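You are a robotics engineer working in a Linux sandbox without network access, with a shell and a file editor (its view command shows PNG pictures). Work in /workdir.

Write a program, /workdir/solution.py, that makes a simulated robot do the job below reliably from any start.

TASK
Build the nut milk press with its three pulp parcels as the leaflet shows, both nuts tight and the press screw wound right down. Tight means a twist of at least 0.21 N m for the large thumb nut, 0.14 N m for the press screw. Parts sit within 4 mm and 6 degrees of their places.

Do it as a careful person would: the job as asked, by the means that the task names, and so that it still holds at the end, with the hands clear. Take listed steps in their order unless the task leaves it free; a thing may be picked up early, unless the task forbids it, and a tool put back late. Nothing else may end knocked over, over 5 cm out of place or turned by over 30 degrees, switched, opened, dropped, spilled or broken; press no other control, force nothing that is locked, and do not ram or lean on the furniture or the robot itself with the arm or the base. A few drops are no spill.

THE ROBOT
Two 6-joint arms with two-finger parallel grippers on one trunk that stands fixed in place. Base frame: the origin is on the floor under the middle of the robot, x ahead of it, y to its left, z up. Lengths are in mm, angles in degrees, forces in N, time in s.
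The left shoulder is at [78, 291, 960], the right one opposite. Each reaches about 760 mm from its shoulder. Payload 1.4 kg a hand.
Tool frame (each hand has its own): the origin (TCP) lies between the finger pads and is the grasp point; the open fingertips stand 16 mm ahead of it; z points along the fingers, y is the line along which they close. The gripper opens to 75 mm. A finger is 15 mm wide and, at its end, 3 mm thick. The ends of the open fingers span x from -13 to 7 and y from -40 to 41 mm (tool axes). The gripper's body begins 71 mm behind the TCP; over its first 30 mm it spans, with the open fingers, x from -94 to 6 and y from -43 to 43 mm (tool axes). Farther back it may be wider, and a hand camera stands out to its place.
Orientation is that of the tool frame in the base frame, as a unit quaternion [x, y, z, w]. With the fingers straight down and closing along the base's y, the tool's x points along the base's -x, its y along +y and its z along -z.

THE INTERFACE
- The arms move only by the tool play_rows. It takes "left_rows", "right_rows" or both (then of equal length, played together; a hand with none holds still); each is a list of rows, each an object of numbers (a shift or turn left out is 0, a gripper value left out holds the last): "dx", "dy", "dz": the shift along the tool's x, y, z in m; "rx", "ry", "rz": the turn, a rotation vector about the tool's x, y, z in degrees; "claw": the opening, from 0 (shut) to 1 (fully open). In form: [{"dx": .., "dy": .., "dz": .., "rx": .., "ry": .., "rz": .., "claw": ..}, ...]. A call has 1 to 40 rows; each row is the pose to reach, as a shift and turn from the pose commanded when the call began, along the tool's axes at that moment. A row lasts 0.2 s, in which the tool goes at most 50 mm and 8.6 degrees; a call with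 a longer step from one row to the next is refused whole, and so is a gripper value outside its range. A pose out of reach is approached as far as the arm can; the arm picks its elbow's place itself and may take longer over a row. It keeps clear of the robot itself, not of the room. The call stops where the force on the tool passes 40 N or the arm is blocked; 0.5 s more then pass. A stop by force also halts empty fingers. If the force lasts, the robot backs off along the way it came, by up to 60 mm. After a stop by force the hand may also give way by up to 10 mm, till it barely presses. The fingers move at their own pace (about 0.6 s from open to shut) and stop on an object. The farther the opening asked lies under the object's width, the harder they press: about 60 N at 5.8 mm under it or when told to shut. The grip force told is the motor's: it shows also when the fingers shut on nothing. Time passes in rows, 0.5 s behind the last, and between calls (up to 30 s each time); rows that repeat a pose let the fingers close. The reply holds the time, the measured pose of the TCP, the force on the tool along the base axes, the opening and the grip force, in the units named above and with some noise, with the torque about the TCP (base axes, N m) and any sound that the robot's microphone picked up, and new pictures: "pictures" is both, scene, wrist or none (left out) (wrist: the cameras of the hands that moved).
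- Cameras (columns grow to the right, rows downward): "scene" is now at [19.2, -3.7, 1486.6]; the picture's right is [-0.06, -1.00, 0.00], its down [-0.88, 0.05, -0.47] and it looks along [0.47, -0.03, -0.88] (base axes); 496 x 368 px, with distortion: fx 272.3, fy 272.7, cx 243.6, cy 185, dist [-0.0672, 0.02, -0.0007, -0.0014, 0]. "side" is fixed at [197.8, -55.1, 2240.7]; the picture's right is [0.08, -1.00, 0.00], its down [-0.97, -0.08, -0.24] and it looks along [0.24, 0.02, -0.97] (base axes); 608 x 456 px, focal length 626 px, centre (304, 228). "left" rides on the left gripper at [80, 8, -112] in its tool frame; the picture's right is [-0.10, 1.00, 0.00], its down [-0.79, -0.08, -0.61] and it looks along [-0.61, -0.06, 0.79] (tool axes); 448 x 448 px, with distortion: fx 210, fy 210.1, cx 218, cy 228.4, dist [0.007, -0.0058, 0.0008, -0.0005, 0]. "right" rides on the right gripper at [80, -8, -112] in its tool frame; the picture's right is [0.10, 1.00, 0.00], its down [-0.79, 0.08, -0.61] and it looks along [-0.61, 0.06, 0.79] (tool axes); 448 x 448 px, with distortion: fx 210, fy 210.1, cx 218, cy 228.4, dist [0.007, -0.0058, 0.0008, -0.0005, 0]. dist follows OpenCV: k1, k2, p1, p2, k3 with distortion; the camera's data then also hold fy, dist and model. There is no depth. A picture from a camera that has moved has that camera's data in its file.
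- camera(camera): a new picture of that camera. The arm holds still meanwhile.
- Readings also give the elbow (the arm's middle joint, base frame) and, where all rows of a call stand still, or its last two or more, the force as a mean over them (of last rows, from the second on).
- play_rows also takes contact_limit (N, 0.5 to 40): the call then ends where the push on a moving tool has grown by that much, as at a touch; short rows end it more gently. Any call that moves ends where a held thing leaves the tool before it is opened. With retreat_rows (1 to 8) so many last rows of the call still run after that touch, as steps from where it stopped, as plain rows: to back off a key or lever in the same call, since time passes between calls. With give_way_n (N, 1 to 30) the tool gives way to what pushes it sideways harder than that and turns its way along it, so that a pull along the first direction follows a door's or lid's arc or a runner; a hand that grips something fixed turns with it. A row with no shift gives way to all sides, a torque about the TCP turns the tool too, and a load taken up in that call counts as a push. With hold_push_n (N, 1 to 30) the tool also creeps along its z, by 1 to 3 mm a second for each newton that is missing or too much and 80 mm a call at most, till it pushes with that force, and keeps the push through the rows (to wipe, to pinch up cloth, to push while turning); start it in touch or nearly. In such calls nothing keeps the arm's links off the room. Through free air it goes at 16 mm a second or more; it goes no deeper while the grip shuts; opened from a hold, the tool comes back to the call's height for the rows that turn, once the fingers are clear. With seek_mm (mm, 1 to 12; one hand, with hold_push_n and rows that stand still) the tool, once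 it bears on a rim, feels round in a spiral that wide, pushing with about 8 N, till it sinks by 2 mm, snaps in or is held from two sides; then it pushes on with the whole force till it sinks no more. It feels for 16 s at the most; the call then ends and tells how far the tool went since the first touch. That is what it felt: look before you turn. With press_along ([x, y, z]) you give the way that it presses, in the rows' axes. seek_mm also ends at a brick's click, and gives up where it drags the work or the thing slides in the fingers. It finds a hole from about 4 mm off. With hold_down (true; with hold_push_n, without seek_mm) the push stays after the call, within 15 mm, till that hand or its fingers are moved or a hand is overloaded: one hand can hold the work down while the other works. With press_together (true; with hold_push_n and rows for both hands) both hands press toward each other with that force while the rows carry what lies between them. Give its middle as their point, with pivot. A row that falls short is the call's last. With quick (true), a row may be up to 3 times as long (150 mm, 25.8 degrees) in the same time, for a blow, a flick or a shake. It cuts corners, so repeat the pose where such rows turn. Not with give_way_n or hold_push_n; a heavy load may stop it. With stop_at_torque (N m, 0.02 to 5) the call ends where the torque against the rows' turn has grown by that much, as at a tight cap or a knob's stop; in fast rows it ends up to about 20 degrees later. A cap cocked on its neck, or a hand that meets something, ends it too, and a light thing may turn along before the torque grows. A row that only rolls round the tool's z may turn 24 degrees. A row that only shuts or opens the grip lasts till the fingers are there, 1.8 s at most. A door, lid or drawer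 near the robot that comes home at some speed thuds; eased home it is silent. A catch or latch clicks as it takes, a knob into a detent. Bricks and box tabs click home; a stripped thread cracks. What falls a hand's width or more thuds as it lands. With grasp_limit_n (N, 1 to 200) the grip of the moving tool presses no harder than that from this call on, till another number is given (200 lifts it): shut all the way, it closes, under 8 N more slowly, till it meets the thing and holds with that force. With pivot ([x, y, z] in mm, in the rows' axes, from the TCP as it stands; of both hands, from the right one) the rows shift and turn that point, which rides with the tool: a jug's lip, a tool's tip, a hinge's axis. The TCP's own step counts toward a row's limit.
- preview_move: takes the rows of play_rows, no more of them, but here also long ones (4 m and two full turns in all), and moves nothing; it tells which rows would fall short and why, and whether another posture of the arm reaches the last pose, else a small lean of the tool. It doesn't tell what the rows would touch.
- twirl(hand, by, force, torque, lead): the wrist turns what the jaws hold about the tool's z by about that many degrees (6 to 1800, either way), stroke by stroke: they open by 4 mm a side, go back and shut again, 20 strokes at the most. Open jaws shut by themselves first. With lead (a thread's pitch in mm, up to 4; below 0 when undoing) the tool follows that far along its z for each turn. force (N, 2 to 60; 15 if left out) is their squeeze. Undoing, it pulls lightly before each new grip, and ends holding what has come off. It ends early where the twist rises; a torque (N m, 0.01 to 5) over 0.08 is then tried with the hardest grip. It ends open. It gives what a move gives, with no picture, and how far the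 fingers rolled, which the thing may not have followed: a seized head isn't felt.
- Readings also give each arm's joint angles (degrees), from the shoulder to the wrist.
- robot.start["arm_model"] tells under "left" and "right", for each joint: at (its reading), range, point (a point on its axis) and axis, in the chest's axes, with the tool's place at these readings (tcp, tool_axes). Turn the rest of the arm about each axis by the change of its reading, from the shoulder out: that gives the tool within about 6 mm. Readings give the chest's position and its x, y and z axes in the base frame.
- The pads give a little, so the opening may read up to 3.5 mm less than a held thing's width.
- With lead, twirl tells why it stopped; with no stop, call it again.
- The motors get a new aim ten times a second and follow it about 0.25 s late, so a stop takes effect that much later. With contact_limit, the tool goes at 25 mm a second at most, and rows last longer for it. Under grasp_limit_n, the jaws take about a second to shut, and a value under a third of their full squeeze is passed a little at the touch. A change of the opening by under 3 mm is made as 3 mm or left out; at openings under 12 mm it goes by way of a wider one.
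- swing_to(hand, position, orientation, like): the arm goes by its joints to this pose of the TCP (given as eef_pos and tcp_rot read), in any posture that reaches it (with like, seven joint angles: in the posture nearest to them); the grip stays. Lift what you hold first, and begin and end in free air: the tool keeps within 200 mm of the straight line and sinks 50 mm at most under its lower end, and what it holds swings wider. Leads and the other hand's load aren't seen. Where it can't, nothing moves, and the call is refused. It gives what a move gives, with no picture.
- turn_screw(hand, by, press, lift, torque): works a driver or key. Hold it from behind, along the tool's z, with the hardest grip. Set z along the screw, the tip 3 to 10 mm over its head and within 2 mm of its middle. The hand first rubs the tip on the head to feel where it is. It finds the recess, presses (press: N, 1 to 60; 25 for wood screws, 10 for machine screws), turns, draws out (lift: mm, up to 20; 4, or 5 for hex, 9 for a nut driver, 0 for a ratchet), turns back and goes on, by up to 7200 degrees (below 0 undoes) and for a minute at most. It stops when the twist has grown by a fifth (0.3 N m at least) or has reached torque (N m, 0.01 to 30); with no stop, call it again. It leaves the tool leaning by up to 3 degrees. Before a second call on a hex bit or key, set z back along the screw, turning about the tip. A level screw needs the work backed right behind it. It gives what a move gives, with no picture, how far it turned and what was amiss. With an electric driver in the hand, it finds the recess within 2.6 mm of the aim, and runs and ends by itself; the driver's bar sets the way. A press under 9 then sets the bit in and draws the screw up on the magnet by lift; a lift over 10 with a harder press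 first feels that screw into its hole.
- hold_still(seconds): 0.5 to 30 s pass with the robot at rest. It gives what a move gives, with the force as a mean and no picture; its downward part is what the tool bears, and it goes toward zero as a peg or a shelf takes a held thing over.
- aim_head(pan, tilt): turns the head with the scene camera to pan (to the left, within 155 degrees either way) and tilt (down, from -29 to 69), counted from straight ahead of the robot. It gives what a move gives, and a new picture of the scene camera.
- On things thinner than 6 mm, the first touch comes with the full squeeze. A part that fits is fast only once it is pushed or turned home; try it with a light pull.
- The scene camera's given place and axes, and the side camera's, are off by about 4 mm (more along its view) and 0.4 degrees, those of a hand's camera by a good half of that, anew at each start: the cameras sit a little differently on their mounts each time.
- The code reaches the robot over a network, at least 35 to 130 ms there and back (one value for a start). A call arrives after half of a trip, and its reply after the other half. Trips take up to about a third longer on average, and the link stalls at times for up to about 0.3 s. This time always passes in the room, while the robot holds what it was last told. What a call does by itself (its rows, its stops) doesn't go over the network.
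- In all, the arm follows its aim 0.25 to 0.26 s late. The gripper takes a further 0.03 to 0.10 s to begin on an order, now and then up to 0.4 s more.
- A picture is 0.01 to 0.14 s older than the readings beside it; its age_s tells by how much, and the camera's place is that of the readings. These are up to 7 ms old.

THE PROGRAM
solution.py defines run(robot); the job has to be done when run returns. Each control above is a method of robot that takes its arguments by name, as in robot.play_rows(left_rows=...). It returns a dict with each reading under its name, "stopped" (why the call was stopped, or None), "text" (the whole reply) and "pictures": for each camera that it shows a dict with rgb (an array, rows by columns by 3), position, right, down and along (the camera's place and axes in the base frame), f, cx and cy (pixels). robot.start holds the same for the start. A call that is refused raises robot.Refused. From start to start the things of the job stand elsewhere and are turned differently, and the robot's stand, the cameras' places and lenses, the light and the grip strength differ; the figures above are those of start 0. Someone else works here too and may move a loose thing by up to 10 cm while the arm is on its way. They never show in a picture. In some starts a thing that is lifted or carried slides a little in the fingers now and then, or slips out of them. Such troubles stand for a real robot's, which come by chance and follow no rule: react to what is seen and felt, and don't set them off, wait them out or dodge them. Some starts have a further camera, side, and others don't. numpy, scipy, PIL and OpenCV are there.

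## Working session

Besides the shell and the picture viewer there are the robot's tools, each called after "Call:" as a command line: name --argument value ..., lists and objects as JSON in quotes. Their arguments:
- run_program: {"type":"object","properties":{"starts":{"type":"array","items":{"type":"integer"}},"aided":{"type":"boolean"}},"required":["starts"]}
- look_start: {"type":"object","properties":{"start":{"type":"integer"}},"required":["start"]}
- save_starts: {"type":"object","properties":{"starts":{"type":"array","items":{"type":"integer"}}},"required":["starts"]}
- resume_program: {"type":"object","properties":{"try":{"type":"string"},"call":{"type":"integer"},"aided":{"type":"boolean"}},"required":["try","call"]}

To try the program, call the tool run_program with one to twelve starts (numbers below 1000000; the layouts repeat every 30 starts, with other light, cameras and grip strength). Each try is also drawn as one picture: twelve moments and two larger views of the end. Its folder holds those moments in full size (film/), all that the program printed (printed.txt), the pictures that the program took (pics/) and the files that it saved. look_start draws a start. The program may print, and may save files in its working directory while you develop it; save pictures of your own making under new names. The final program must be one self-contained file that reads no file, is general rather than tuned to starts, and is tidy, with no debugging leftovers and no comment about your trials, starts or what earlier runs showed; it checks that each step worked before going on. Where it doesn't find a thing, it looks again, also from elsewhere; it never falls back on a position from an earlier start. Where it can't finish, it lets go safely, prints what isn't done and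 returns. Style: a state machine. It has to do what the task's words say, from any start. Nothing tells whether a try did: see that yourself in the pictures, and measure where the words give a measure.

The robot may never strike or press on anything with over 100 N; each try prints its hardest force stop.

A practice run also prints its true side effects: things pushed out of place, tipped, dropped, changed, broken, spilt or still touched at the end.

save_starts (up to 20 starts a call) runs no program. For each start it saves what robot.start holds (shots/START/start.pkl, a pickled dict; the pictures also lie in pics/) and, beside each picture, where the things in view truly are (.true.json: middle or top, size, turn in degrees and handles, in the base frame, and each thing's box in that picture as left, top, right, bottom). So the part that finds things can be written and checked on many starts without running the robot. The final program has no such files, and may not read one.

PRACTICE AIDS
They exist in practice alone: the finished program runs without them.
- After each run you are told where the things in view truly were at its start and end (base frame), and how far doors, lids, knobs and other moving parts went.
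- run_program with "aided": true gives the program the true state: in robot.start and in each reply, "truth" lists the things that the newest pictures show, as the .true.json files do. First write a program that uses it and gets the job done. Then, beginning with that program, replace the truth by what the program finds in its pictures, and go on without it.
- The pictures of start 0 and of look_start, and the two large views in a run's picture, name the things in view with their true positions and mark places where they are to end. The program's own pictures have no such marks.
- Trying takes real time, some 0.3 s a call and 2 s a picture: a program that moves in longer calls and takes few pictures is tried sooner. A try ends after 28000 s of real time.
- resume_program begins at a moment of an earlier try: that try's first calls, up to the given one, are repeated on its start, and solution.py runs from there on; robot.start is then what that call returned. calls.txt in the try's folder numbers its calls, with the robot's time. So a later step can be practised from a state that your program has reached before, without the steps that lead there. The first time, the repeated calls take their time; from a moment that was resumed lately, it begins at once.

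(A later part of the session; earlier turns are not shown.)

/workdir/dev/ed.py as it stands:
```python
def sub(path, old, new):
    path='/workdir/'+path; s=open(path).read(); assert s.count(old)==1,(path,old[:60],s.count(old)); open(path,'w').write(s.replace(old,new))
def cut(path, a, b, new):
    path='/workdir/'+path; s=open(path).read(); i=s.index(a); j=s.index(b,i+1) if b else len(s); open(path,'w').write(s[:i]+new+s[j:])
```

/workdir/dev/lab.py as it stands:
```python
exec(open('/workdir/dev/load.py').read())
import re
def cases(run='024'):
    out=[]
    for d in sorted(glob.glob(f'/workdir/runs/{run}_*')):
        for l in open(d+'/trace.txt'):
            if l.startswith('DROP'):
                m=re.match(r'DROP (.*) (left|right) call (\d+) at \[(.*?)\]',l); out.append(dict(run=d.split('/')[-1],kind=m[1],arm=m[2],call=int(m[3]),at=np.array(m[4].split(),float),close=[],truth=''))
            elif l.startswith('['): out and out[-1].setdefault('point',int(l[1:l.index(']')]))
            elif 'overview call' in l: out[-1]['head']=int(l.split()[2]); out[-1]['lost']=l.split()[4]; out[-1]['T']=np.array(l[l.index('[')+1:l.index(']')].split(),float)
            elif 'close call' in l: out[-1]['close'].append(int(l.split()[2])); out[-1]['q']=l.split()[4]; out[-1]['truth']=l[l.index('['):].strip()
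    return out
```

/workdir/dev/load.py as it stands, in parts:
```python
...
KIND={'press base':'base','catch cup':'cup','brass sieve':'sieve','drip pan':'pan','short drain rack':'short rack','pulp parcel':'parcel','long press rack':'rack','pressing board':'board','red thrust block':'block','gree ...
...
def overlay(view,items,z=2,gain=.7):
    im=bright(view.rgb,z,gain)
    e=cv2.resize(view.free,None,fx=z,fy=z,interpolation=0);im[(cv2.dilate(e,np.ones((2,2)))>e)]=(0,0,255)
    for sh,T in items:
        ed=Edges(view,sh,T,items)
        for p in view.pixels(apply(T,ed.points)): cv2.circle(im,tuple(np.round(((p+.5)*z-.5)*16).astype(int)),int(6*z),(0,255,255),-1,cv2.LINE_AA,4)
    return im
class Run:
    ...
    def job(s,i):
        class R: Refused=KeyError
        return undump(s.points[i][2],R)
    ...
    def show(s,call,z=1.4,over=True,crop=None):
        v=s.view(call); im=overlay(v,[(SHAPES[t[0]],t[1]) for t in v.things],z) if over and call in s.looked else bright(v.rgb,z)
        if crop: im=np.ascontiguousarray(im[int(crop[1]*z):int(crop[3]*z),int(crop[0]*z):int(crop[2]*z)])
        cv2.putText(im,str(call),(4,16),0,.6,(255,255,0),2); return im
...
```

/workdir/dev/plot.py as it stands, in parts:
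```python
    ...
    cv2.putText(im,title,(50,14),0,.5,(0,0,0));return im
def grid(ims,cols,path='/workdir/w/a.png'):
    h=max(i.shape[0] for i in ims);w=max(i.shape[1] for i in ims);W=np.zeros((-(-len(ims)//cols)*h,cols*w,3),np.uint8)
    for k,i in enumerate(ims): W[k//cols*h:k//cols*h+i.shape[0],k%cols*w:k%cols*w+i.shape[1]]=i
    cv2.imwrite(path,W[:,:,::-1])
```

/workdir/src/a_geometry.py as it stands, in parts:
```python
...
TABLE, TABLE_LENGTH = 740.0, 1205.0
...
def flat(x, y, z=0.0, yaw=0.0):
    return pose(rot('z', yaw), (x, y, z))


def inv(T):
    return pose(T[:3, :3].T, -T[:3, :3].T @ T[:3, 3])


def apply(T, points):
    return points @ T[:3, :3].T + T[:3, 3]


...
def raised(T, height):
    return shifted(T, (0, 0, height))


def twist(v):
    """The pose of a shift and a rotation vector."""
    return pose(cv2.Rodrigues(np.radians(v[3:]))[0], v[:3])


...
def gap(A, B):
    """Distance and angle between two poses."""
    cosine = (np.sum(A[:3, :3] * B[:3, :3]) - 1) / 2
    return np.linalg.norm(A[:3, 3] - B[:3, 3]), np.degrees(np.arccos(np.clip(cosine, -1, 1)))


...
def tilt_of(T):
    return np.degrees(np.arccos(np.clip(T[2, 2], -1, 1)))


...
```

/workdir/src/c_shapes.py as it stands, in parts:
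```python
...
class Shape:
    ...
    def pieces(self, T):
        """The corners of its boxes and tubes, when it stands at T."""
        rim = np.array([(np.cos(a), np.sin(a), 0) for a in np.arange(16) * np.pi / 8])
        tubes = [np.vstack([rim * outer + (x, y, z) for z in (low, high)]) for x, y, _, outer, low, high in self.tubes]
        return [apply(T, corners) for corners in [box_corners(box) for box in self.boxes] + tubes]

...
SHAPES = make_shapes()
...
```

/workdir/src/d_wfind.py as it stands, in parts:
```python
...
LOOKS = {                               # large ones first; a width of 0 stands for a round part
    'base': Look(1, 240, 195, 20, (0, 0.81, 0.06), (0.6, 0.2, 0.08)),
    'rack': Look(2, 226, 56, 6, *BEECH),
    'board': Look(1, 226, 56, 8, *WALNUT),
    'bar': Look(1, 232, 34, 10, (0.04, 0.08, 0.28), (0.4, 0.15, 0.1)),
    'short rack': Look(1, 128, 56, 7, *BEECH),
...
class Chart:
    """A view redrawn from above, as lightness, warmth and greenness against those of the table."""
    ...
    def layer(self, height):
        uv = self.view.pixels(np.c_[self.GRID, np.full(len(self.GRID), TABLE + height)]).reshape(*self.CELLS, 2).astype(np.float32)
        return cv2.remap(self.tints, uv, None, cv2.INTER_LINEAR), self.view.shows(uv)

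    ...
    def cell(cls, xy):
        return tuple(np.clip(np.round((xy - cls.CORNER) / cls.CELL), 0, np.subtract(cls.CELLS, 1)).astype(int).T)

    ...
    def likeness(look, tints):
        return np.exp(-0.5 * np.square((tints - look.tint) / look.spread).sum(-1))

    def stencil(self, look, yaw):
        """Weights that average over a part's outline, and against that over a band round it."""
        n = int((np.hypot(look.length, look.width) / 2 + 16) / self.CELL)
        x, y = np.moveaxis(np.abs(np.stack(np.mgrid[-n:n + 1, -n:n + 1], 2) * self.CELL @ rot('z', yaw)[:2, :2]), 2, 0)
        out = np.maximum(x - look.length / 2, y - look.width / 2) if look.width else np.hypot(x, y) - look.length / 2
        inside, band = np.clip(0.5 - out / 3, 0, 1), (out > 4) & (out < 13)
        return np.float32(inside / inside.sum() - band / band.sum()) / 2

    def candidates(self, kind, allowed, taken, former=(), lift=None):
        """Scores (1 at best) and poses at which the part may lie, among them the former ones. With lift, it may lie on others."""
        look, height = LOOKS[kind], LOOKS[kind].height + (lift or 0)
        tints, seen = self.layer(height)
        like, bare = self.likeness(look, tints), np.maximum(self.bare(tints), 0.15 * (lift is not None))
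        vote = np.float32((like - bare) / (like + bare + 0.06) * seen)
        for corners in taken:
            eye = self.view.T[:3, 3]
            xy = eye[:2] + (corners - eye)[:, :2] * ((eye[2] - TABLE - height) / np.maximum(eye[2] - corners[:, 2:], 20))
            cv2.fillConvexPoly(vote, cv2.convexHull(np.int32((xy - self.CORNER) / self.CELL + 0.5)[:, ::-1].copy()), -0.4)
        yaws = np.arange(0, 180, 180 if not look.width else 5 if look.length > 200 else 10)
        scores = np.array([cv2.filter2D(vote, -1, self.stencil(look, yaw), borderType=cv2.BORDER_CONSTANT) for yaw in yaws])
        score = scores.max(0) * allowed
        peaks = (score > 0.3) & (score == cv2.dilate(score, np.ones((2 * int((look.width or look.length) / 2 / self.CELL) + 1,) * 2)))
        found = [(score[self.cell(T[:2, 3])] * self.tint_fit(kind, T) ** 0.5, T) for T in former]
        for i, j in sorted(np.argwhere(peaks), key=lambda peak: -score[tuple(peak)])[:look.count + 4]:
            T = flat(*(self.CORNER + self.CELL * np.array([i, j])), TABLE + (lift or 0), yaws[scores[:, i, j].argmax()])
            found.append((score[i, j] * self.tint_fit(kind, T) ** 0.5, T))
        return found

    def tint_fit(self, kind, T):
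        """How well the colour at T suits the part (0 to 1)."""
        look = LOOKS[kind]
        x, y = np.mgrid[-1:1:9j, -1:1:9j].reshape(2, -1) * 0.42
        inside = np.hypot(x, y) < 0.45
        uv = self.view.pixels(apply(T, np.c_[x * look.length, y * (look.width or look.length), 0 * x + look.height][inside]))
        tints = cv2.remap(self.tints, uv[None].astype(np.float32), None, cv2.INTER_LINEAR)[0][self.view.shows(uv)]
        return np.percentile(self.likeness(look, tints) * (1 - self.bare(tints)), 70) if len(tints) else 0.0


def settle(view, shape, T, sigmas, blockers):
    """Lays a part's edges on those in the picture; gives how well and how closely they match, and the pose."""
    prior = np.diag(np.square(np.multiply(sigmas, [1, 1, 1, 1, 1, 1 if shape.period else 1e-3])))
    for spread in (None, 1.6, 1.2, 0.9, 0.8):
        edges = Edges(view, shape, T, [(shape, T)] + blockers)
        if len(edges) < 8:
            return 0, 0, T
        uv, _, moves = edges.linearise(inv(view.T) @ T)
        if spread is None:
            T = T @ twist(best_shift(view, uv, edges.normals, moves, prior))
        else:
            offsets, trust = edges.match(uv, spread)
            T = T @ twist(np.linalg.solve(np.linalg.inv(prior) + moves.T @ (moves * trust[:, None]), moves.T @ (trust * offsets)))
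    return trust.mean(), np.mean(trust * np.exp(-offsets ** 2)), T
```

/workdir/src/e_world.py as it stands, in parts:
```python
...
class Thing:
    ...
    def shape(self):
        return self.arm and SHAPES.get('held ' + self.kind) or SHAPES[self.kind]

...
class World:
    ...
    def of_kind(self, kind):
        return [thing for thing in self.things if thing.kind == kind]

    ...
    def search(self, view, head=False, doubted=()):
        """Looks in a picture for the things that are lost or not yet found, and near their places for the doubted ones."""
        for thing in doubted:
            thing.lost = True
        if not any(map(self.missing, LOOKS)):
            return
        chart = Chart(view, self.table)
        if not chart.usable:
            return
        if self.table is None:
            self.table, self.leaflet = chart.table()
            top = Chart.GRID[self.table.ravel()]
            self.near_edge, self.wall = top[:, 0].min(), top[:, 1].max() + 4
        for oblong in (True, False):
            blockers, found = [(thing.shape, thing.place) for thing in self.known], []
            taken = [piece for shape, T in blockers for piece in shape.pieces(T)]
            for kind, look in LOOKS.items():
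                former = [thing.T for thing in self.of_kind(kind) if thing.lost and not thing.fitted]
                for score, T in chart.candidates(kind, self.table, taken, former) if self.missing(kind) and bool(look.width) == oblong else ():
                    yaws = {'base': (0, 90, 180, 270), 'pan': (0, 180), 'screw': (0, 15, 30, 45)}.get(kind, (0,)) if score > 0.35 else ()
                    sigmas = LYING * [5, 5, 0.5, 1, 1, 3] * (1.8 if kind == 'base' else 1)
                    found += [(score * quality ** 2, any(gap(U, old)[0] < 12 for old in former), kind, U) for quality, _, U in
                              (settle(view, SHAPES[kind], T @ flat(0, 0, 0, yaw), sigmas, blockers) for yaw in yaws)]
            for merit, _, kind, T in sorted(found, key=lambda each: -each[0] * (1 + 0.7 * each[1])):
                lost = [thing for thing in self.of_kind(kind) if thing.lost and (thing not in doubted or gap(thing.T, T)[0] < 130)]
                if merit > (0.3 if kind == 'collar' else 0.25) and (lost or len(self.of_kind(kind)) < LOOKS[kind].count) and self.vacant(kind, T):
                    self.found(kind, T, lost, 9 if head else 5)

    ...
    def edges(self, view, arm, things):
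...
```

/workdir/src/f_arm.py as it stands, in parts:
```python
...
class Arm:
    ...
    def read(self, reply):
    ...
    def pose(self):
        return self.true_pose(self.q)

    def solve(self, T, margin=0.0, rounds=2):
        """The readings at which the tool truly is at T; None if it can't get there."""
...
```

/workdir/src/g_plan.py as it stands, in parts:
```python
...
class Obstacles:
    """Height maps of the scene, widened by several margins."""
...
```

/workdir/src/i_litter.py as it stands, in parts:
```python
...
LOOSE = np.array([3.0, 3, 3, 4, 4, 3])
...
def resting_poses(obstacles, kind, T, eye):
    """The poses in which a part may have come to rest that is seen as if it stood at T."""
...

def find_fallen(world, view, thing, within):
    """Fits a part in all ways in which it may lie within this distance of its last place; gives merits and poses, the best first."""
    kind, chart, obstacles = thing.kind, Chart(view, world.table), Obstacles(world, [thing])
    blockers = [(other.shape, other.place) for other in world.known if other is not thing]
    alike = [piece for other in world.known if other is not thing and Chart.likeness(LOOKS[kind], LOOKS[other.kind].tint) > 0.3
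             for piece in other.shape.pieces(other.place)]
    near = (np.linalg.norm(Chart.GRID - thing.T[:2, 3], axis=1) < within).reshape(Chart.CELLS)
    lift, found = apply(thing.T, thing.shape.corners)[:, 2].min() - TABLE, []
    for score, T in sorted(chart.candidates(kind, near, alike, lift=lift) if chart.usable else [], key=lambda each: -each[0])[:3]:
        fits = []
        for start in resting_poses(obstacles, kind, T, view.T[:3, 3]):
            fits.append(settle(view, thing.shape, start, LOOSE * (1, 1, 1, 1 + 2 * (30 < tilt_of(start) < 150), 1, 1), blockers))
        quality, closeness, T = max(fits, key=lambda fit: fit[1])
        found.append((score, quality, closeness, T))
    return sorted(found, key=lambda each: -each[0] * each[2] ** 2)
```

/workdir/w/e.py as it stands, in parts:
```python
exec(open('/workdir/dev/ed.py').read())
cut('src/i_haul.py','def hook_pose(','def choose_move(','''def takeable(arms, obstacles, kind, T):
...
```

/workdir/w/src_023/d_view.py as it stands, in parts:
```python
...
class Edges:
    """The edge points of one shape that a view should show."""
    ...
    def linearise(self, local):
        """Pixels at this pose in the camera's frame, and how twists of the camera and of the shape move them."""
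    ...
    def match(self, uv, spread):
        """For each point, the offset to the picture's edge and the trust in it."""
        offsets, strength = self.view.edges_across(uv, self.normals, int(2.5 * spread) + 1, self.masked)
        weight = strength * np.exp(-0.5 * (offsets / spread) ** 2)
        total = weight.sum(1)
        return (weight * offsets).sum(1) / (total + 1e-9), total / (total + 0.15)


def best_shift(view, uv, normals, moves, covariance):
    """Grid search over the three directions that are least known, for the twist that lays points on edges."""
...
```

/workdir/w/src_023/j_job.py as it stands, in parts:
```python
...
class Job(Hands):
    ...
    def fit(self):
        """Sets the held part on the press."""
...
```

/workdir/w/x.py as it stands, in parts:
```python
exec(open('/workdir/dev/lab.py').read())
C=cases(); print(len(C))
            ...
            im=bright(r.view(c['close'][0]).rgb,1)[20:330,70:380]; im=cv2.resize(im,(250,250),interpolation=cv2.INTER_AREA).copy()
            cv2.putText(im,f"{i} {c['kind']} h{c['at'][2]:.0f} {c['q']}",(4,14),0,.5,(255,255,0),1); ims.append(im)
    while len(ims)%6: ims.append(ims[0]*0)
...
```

```bash
cd /workdir && export OMP_NUM_THREADS=1 OPENBLAS_NUM_THREADS=1 && cp w/src_023/d_wfind.py w/d_old.py && python - <<'E'
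exec(open('/workdir/dev/ed.py').read())
cut('src/d_wfind.py','    def candidates(self','    def tint_fit','''    def shadow(self, pieces, height):
        """The cells of the layer at this height in which these convex pieces show."""
        mask, eye = np.zeros(self.CELLS, np.uint8), self.view.T[:3, 3]
        for corners in pieces:
            xy = eye[:2] + (corners - eye)[:, :2] * ((eye[2] - TABLE - height) / np.maximum(eye[2] - corners[:, 2:], 20))
            cv2.fillConvexPoly(mask, cv2.convexHull(np.int32((xy - self.CORNER) / self.CELL + 0.5)[:, ::-1].copy()), 1)
        return mask > 0

    def peaks(self, look, vote, allowed):
        """The scores (1 at best) of all cells as the part's middle, and the poses on the table that score highest."""
        yaws = np.arange(0, 180, 180 if not look.width else 5 if look.length > 200 else 10)
        scores = np.array([cv2.filter2D(np.float32(vote), -1, self.stencil(look, yaw), borderType=cv2.BORDER_CONSTANT) for yaw in yaws])
        score = scores.max(0) * allowed
        peaks = (score > 0.3) & (score == cv2.dilate(score, np.ones((2 * int((look.width or look.length) / 2 / self.CELL) + 1,) * 2)))
        return score, [flat(*(self.CORNER + self.CELL * np.array([i, j])), TABLE, yaws[scores[:, i, j].argmax()])
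                       for i, j in sorted(np.argwhere(peaks), key=lambda peak: -score[tuple(peak)])[:look.count + 4]]

    def candidates(self, kind, allowed, taken, former):
        """Scores and poses at which the part may lie on the table; the former poses are among them."""
        look = LOOKS[kind]
        tints, seen = self.layer(look.height)
        like, bare = self.likeness(look, tints), self.bare(tints)
        vote = np.where(self.shadow(taken, look.height), -0.4, (like - bare) / (like + bare + 0.06) * seen)
        score, poses = self.peaks(look, vote, allowed)
        return [(score[self.cell(T[:2, 3])] * self.tint_fit(kind, T) ** 0.5, T) for T in former + poses]

    def strangers(self, kind, lift, allowed, table, others):
        """Scores and poses, so far above the table, at which something of the part's size shows that the other things don't explain."""
        look = LOOKS[kind]
        tints, seen = self.layer(look.height + lift)
        like, usual = np.maximum(self.likeness(look, tints), 0.2), self.bare(tints)
        shadows = [self.shadow(other.shape.pieces(other.place), look.height + lift) for other in others]
        usual[np.any(shadows, axis=0)] *= 0.2
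        for other, shadow in zip(others, shadows):
            usual[shadow] += 2.5 * np.sqrt(self.likeness(LOOKS[other.kind], tints[shadow]))
        score, poses = self.peaks(look, (like - usual) / (like + usual) * (seen & table), allowed)
        return [(score[self.cell(T[:2, 3])], raised(T, lift)) for T in poses]

''')
cut('src/d_wfind.py','def settle(','    return trust.mean()','''def settle(views, shape, T, sigmas, blockers):
    """Lays a part's edges on those in the pictures; gives how well and how closely they match, and the pose."""
    prior = np.diag(np.square(np.multiply(sigmas, [1, 1, 1, 1, 1, 1 if shape.period else 1e-3])))
    for spread in (None, 1.6, 1.2, 0.9, 0.8):
        seen = [edges for edges in (Edges(view, shape, T, [(shape, T)] + blockers) for view in views) if len(edges) >= 8]
        if not seen:
            return 0, 0, T
        uv, _, moves = zip(*(edges.linearise(inv(edges.view.T) @ T) for edges in seen))
        if spread is None:
            T = T @ twist(best_shift(seen[0].view, uv[0], seen[0].normals, moves[0], prior))
        else:
            (offsets, trust), moves = np.hstack([edges.match(each, spread) for edges, each in zip(seen, uv)]), np.vstack(moves)
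            T = T @ twist(np.linalg.solve(np.linalg.inv(prior) + moves.T @ (moves * trust[:, None]), moves.T @ (trust * offsets)))
''')
sub('src/e_world.py','settle(view, SHAPES','settle([view], SHAPES')
sub('src/e_world.py','settle(view, thing.shape','settle([view], thing.shape')
cut('src/i_litter.py','def find_fallen(','    return sorted(found','''def find_fallen(world, views, thing, within):
    """Fits a part in all ways in which it may lie within this distance of its last place; gives merits and poses, the best first."""
    kind, obstacles, others = thing.kind, Obstacles(world, [thing]), [other for other in world.known if other is not thing]
    blockers = [(other.shape, other.place) for other in others]
    near = (np.linalg.norm(Chart.GRID - thing.T[:2, 3], axis=1) < within).reshape(Chart.CELLS)
    lift, found = apply(thing.T, thing.shape.corners)[:, 2].min() - TABLE, []
    for view, other in zip(views, views[::-1]):
        chart, eye = Chart(view, world.table), view.T[:3, 3]
        for score, T in chart.strangers(kind, lift, near, world.table, others)[:3] if chart.usable else ():
            fits = [settle([view, other], thing.shape, start, LOOSE * (1, 1, 1, 1 + 2 * (30 < tilt_of(start) < 150), 1, 1), blockers)
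                    for start in resting_poses(obstacles, kind, T, eye)]
            quality, closeness, T = max(fits, key=lambda fit: fit[1])
            found.append((score, quality, closeness, T))
''')
E
grep -n "settle(" dev/*.py | head -5
cat > dev/fallbench.py <<'E'
exec(open('/workdir/dev/lab.py').read())
C=cases(sys.argv[1]); kinds=sys.argv[2].split(',')
runs={}; ims=[]
for i,c in enumerate(C):
    if not c['close'] or not (c['kind'] in kinds or str(i) in kinds or 'all' in kinds): continue
    if c['run'] not in runs: runs={c['run']:Run(c['run'])}
    r=runs[c['run']]; J=r.job(c['point']); w=J.world
    th=min([t for t in w.of_kind(c['kind']) if t.lost],key=lambda t:np.linalg.norm(t.T[:2,3]-c['at'][:2]))
    tr=[t for k in c['close']+[c['head']] for t in r.calls[k][2]['truth'] if KIND.get(t['name'],t['name'].split()[-1])==c['kind'] and all(np.linalg.norm(o.T[:2,3]-t['centre'][:2])>14 for o in w.known if o.kind==c['kind'])]
    line=f"{i:2d} {c['kind']:10s} true "+(f"{np.int32(tr[0]['centre'])} {tr[0]['tilt']:3d}" if tr else ' '*17)
    vs=[r.view(k) for k in c['close']]; t0=time.time(); f=find_fallen(w,vs,th,200)
    if f:
        s,q,cl,T=f[0]; cen=apply(T,(th.shape.corners.max(0)+th.shape.corners.min(0))/2)
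        line+=f" | s{s:.2f} q{q:.2f} c{cl:.2f} tilt {tilt_of(T):3.0f} "+(str((cen-tr[0]['centre']).round().astype(int)) if tr else str(cen.round()))+' others '+' '.join(f"{g[0]:.2f}/{g[2]:.2f}" for g in f[1:] if gap(g[3],T)[0]>5)
    else: line+=' | none'
    v=vs[0]; im=overlay(v,[(th.shape,f[0][3])] if f else [],1)[20:330,70:380]; im=cv2.resize(im,(250,250),interpolation=cv2.INTER_AREA).copy(); cv2.putText(im,f"{i} {c['kind']}",(4,14),0,.5,(255,255,0),1); ims.append(im)
    print(line,f'{time.time()-t0:.1f}s',flush=True)
grid(ims,6,sys.argv[3] if sys.argv[3:] else '/workdir/w/a.png')
E
(python dev/fallbench.py 024 nut,screw > w/o1.txt 2>&1 & python dev/fallbench.py 024 "cup,sieve,parcel,short rack,rack,board,bar,pan" w/b.png > w/o2.txt 2>&1; wait); cat w/o1.txt w/o2.txt | awk '!($2=="nut" && /tilt +[0-4] / && /c0.[78]/ && !/ 180 /)' | sort -k2,2 -s
```

```text
dev/t_parcel.py:19:        q,cl,T=settle(v,sh,me[1],(3,3,3,1,3,2),bl); s=np.sign(apply(inv(seat),v.T[:3,3])[0]); U=inv(seat)@T
 7 bar        true [382 104 757]   5 | s0.68 q0.83 c0.74 tilt   5 [2 0 1] others 0.70/0.41 0.67/0.42 2.3s
51 bar        true [389 121 764]   1 | s0.48 q0.68 c0.56 tilt   1 [-14  -1   0] others 0.35/0.50 0.36/0.35 2.2s
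69 bar        true [510 281 755]   6 | s0.57 q0.61 c0.51 tilt   7 [-2 25  1] others 0.51/0.50 2.0s
85 bar        true [504  77 761]   0 | s0.32 q0.76 c0.60 tilt   2 [ 7 -3 -2] others 0.33/0.35 2.1s
 2 cup        true [384 302 766]   0 | s0.30 q0.58 c0.44 tilt  13 [42 99  2] others  1.2s
11 cup        true [384 389 772]   0 | s0.54 q0.47 c0.33 tilt  10 [-18 -53 -15] others 0.39/0.34 1.7s
17 cup        true [452 340 765]  18 | s0.52 q0.81 c0.71 tilt  18 [5 9 0] others 0.35/0.27 2.4s
25 cup        true [429  94 758]   0 | s0.58 q0.77 c0.63 tilt   3 [0 0 1] others  1.9s
33 cup        true [ 426 -262  758]   0 | s0.65 q0.68 c0.47 tilt   3 [1 0 0] others  1.9s
40 cup        true [406 513 772]   0 | s0.36 q0.69 c0.53 tilt  18 [ 98 -24  -3] others  0.9s
54 cup        true [389  26 758]   0 | s0.42 q0.72 c0.62 tilt   1 [-1  2  0] others 0.32/0.35 2.0s
63 cup        true [399  81 770]   9 | s0.31 q0.65 c0.47 tilt 175 [7 3 5] others 0.31/0.46 1.9s
72 cup        true [486 425 766]   0 | s0.39 q0.55 c0.41 tilt  10 [121   5 -16] others 0.31/0.41 1.8s
80 cup        true [407 255 779]  87 | s0.41 q0.61 c0.39 tilt  88 [ 5  0 -1] others 0.69/0.25 0.51/0.25 0.30/0.29 3.6s
89 cup        true [388 367 769]   9 | s0.31 q0.39 c0.29 tilt  87 [-27  16  11] others 0.31/0.26 2.2s
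 0 nut        true                   | s0.36 q0.60 c0.44 tilt  42 [ 410. -244.  759.] others 0.34/0.43 2.4s
 5 nut        true [305 -90 747]   0 | s0.80 q0.82 c0.67 tilt   2 [ 0  0 -1] others  2.0s
 9 nut        true [ 468 -346  763]   0 | s0.71 q0.79 c0.63 tilt   1 [ 6 -1 -2] others 0.47/0.52 0.39/0.55 4.2s
20 nut        true [ 461 -246  763]   0 | s0.59 q0.66 c0.46 tilt   4 [-7  0  6] others 0.36/0.36 0.40/0.31 2.8s
36 nut        true [ 429 -271  751] 180 | s0.61 q0.70 c0.52 tilt   3 [0 1 1] others 0.55/0.38 0.51/0.38 0.37/0.43 0.41/0.38 5.8s
57 nut        true [ 407 -305  747]   0 | s0.82 q0.82 c0.69 tilt   1 [-1 -1  0] others 0.45/0.70 3.3s
61 nut        true                   | s0.59 q0.76 c0.64 tilt   7 [348.  38. 745.] others 0.53/0.48 0.32/0.46 0.32/0.43 0.32/0.39 6.1s
66 nut        true [ 381 -195  747] 180 | s0.78 q0.82 c0.72 tilt   2 [-5  5 -6] others 0.54/0.40 0.40/0.46 0.45/0.42 6.5s
22 pan        true [ 444 -101  764]   0 | none 0.5s
29 pan        true [ 372 -185  767]  16 | s0.35 q0.24 c0.17 tilt   3 [  7 100  -1] others 0.35/0.16 3.6s
38 pan        true [ 399 -163  764]   5 | s0.39 q0.27 c0.17 tilt   3 [11 10  3] others 0.37/0.17 3.6s
60 pan        true [ 436 -314  760]  10 | none 0.6s
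93 pan        true [ 590 -911    8] 180 | none 0.6s
59 parcel     true [414 -14 771]  42 | s0.36 q0.42 c0.28 tilt  10 [ -1 -11  -9] others 0.33/0.27 1.2s
94 parcel     true [ 434 -305  754]   7 | s0.70 q0.83 c0.78 tilt   6 [3 3 0] others  1.1s
44 rack       true [409   9 760]   1 | s0.44 q0.76 c0.70 tilt   1 [-5 -7 -1] others 0.47/0.63 2.1s
 1 screw      true                   | s0.44 q0.63 c0.46 tilt 176 [434. 409. 773.] others 0.43/0.41 1.7s
10 screw      true                   | s0.57 q0.45 c0.33 tilt  62 [359. 326. 763.] others 0.56/0.30 1.7s
16 screw      true                   | s0.69 q0.78 c0.66 tilt   1 [398. 366. 779.] others  1.9s
24 screw      true                   | s0.58 q0.70 c0.55 tilt 178 [414. 472. 768.] others  1.7s
32 screw      true                   | s0.68 q0.58 c0.44 tilt  63 [352. 532. 753.] others 0.57/0.41 1.7s
39 screw      true                   | none 0.3s
46 screw      true                   | s0.63 q0.74 c0.55 tilt 178 [421. 377. 766.] others 0.61/0.42 0.35/0.40 3.3s
53 screw      true                   | s0.44 q0.56 c0.41 tilt   1 [426. 461. 771.] others 0.42/0.40 1.8s
62 screw      true                   | s0.37 q0.52 c0.41 tilt  64 [503. 370. 763.] others 0.32/0.36 2.3s
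71 screw      true                   | s0.49 q0.72 c0.51 tilt 179 [256. 216. 766.] others 0.39/0.48 0.34/0.39 2.3s
79 screw      true                   | s0.68 q0.43 c0.30 tilt  66 [434. 261. 768.] others 0.58/0.31 1.7s
88 screw      true                   | s0.64 q0.73 c0.58 tilt 178 [369.  73. 767.] others 0.34/0.29 2.7s
30 short rack true [ 503 -357  745]   0 | s0.76 q0.82 c0.66 tilt   2 [0 4 2] others  1.3s
68 short rack true [ 350 -420  753]  10 | s0.61 q0.71 c0.59 tilt  10 [-14  18   1] others 0.65/0.54 1.3s
77 short rack true [ 532 -235  761]   0 | s0.48 q0.62 c0.49 tilt   1 [ -2   1 -18] others 0.50/0.42 1.6s
86 short rack true [ 438 -150  761]   0 | s0.54 q0.85 c0.77 tilt   1 [ 3 -6  1] others 0.50/0.63 0.35/0.33 0.40/0.30 2.0s
 3 sieve      true [ 192 -406   12]   0 | none 0.3s
12 sieve      true [ 472 -143  768]   0 | s0.49 q0.79 c0.69 tilt   0 [4 0 1] others  0.8s
18 sieve      true [422 239 761]  36 | s0.65 q0.76 c0.64 tilt  36 [5 9 0] others 0.44/0.31 0.40/0.27 0.36/0.25 1.8s
26 sieve      true [396 -98 768]   2 | s0.48 q0.54 c0.37 tilt   6 [10 -3 -7] others 0.45/0.37 0.9s
34 sieve      true [ 466 -240  761]  35 | s0.73 q0.42 c0.30 tilt  24 [-5  8 25] others 0.66/0.26 0.9s
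47 sieve      true [400 -75 760]  29 | s0.49 q0.60 c0.42 tilt   2 [-10   5  -1] others 0.43/0.44 1.0s
55 sieve      true [413 410 766]   0 | s0.56 q0.81 c0.74 tilt   0 [-1  4  1] others 0.34/0.35 0.9s
64 sieve      true [380 -85 754]   5 | s0.66 q0.78 c0.63 tilt   4 [-7  7  0] others 0.65/0.49 0.8s
73 sieve      true [397 319 769]  78 | s0.50 q0.51 c0.35 tilt 179 [  8   2 -11] others 0.51/0.35 0.9s
81 sieve      true [ 488 -454  752] 180 | s0.51 q0.57 c0.40 tilt   1 [-2 -6 -4] others 0.53/0.36 1.0s
90 sieve      true [ 442 -128  760]  30 | s0.53 q0.82 c0.74 tilt  29 [4 3 0] others 0.55/0.45 0.52/0.41 1.4s
```

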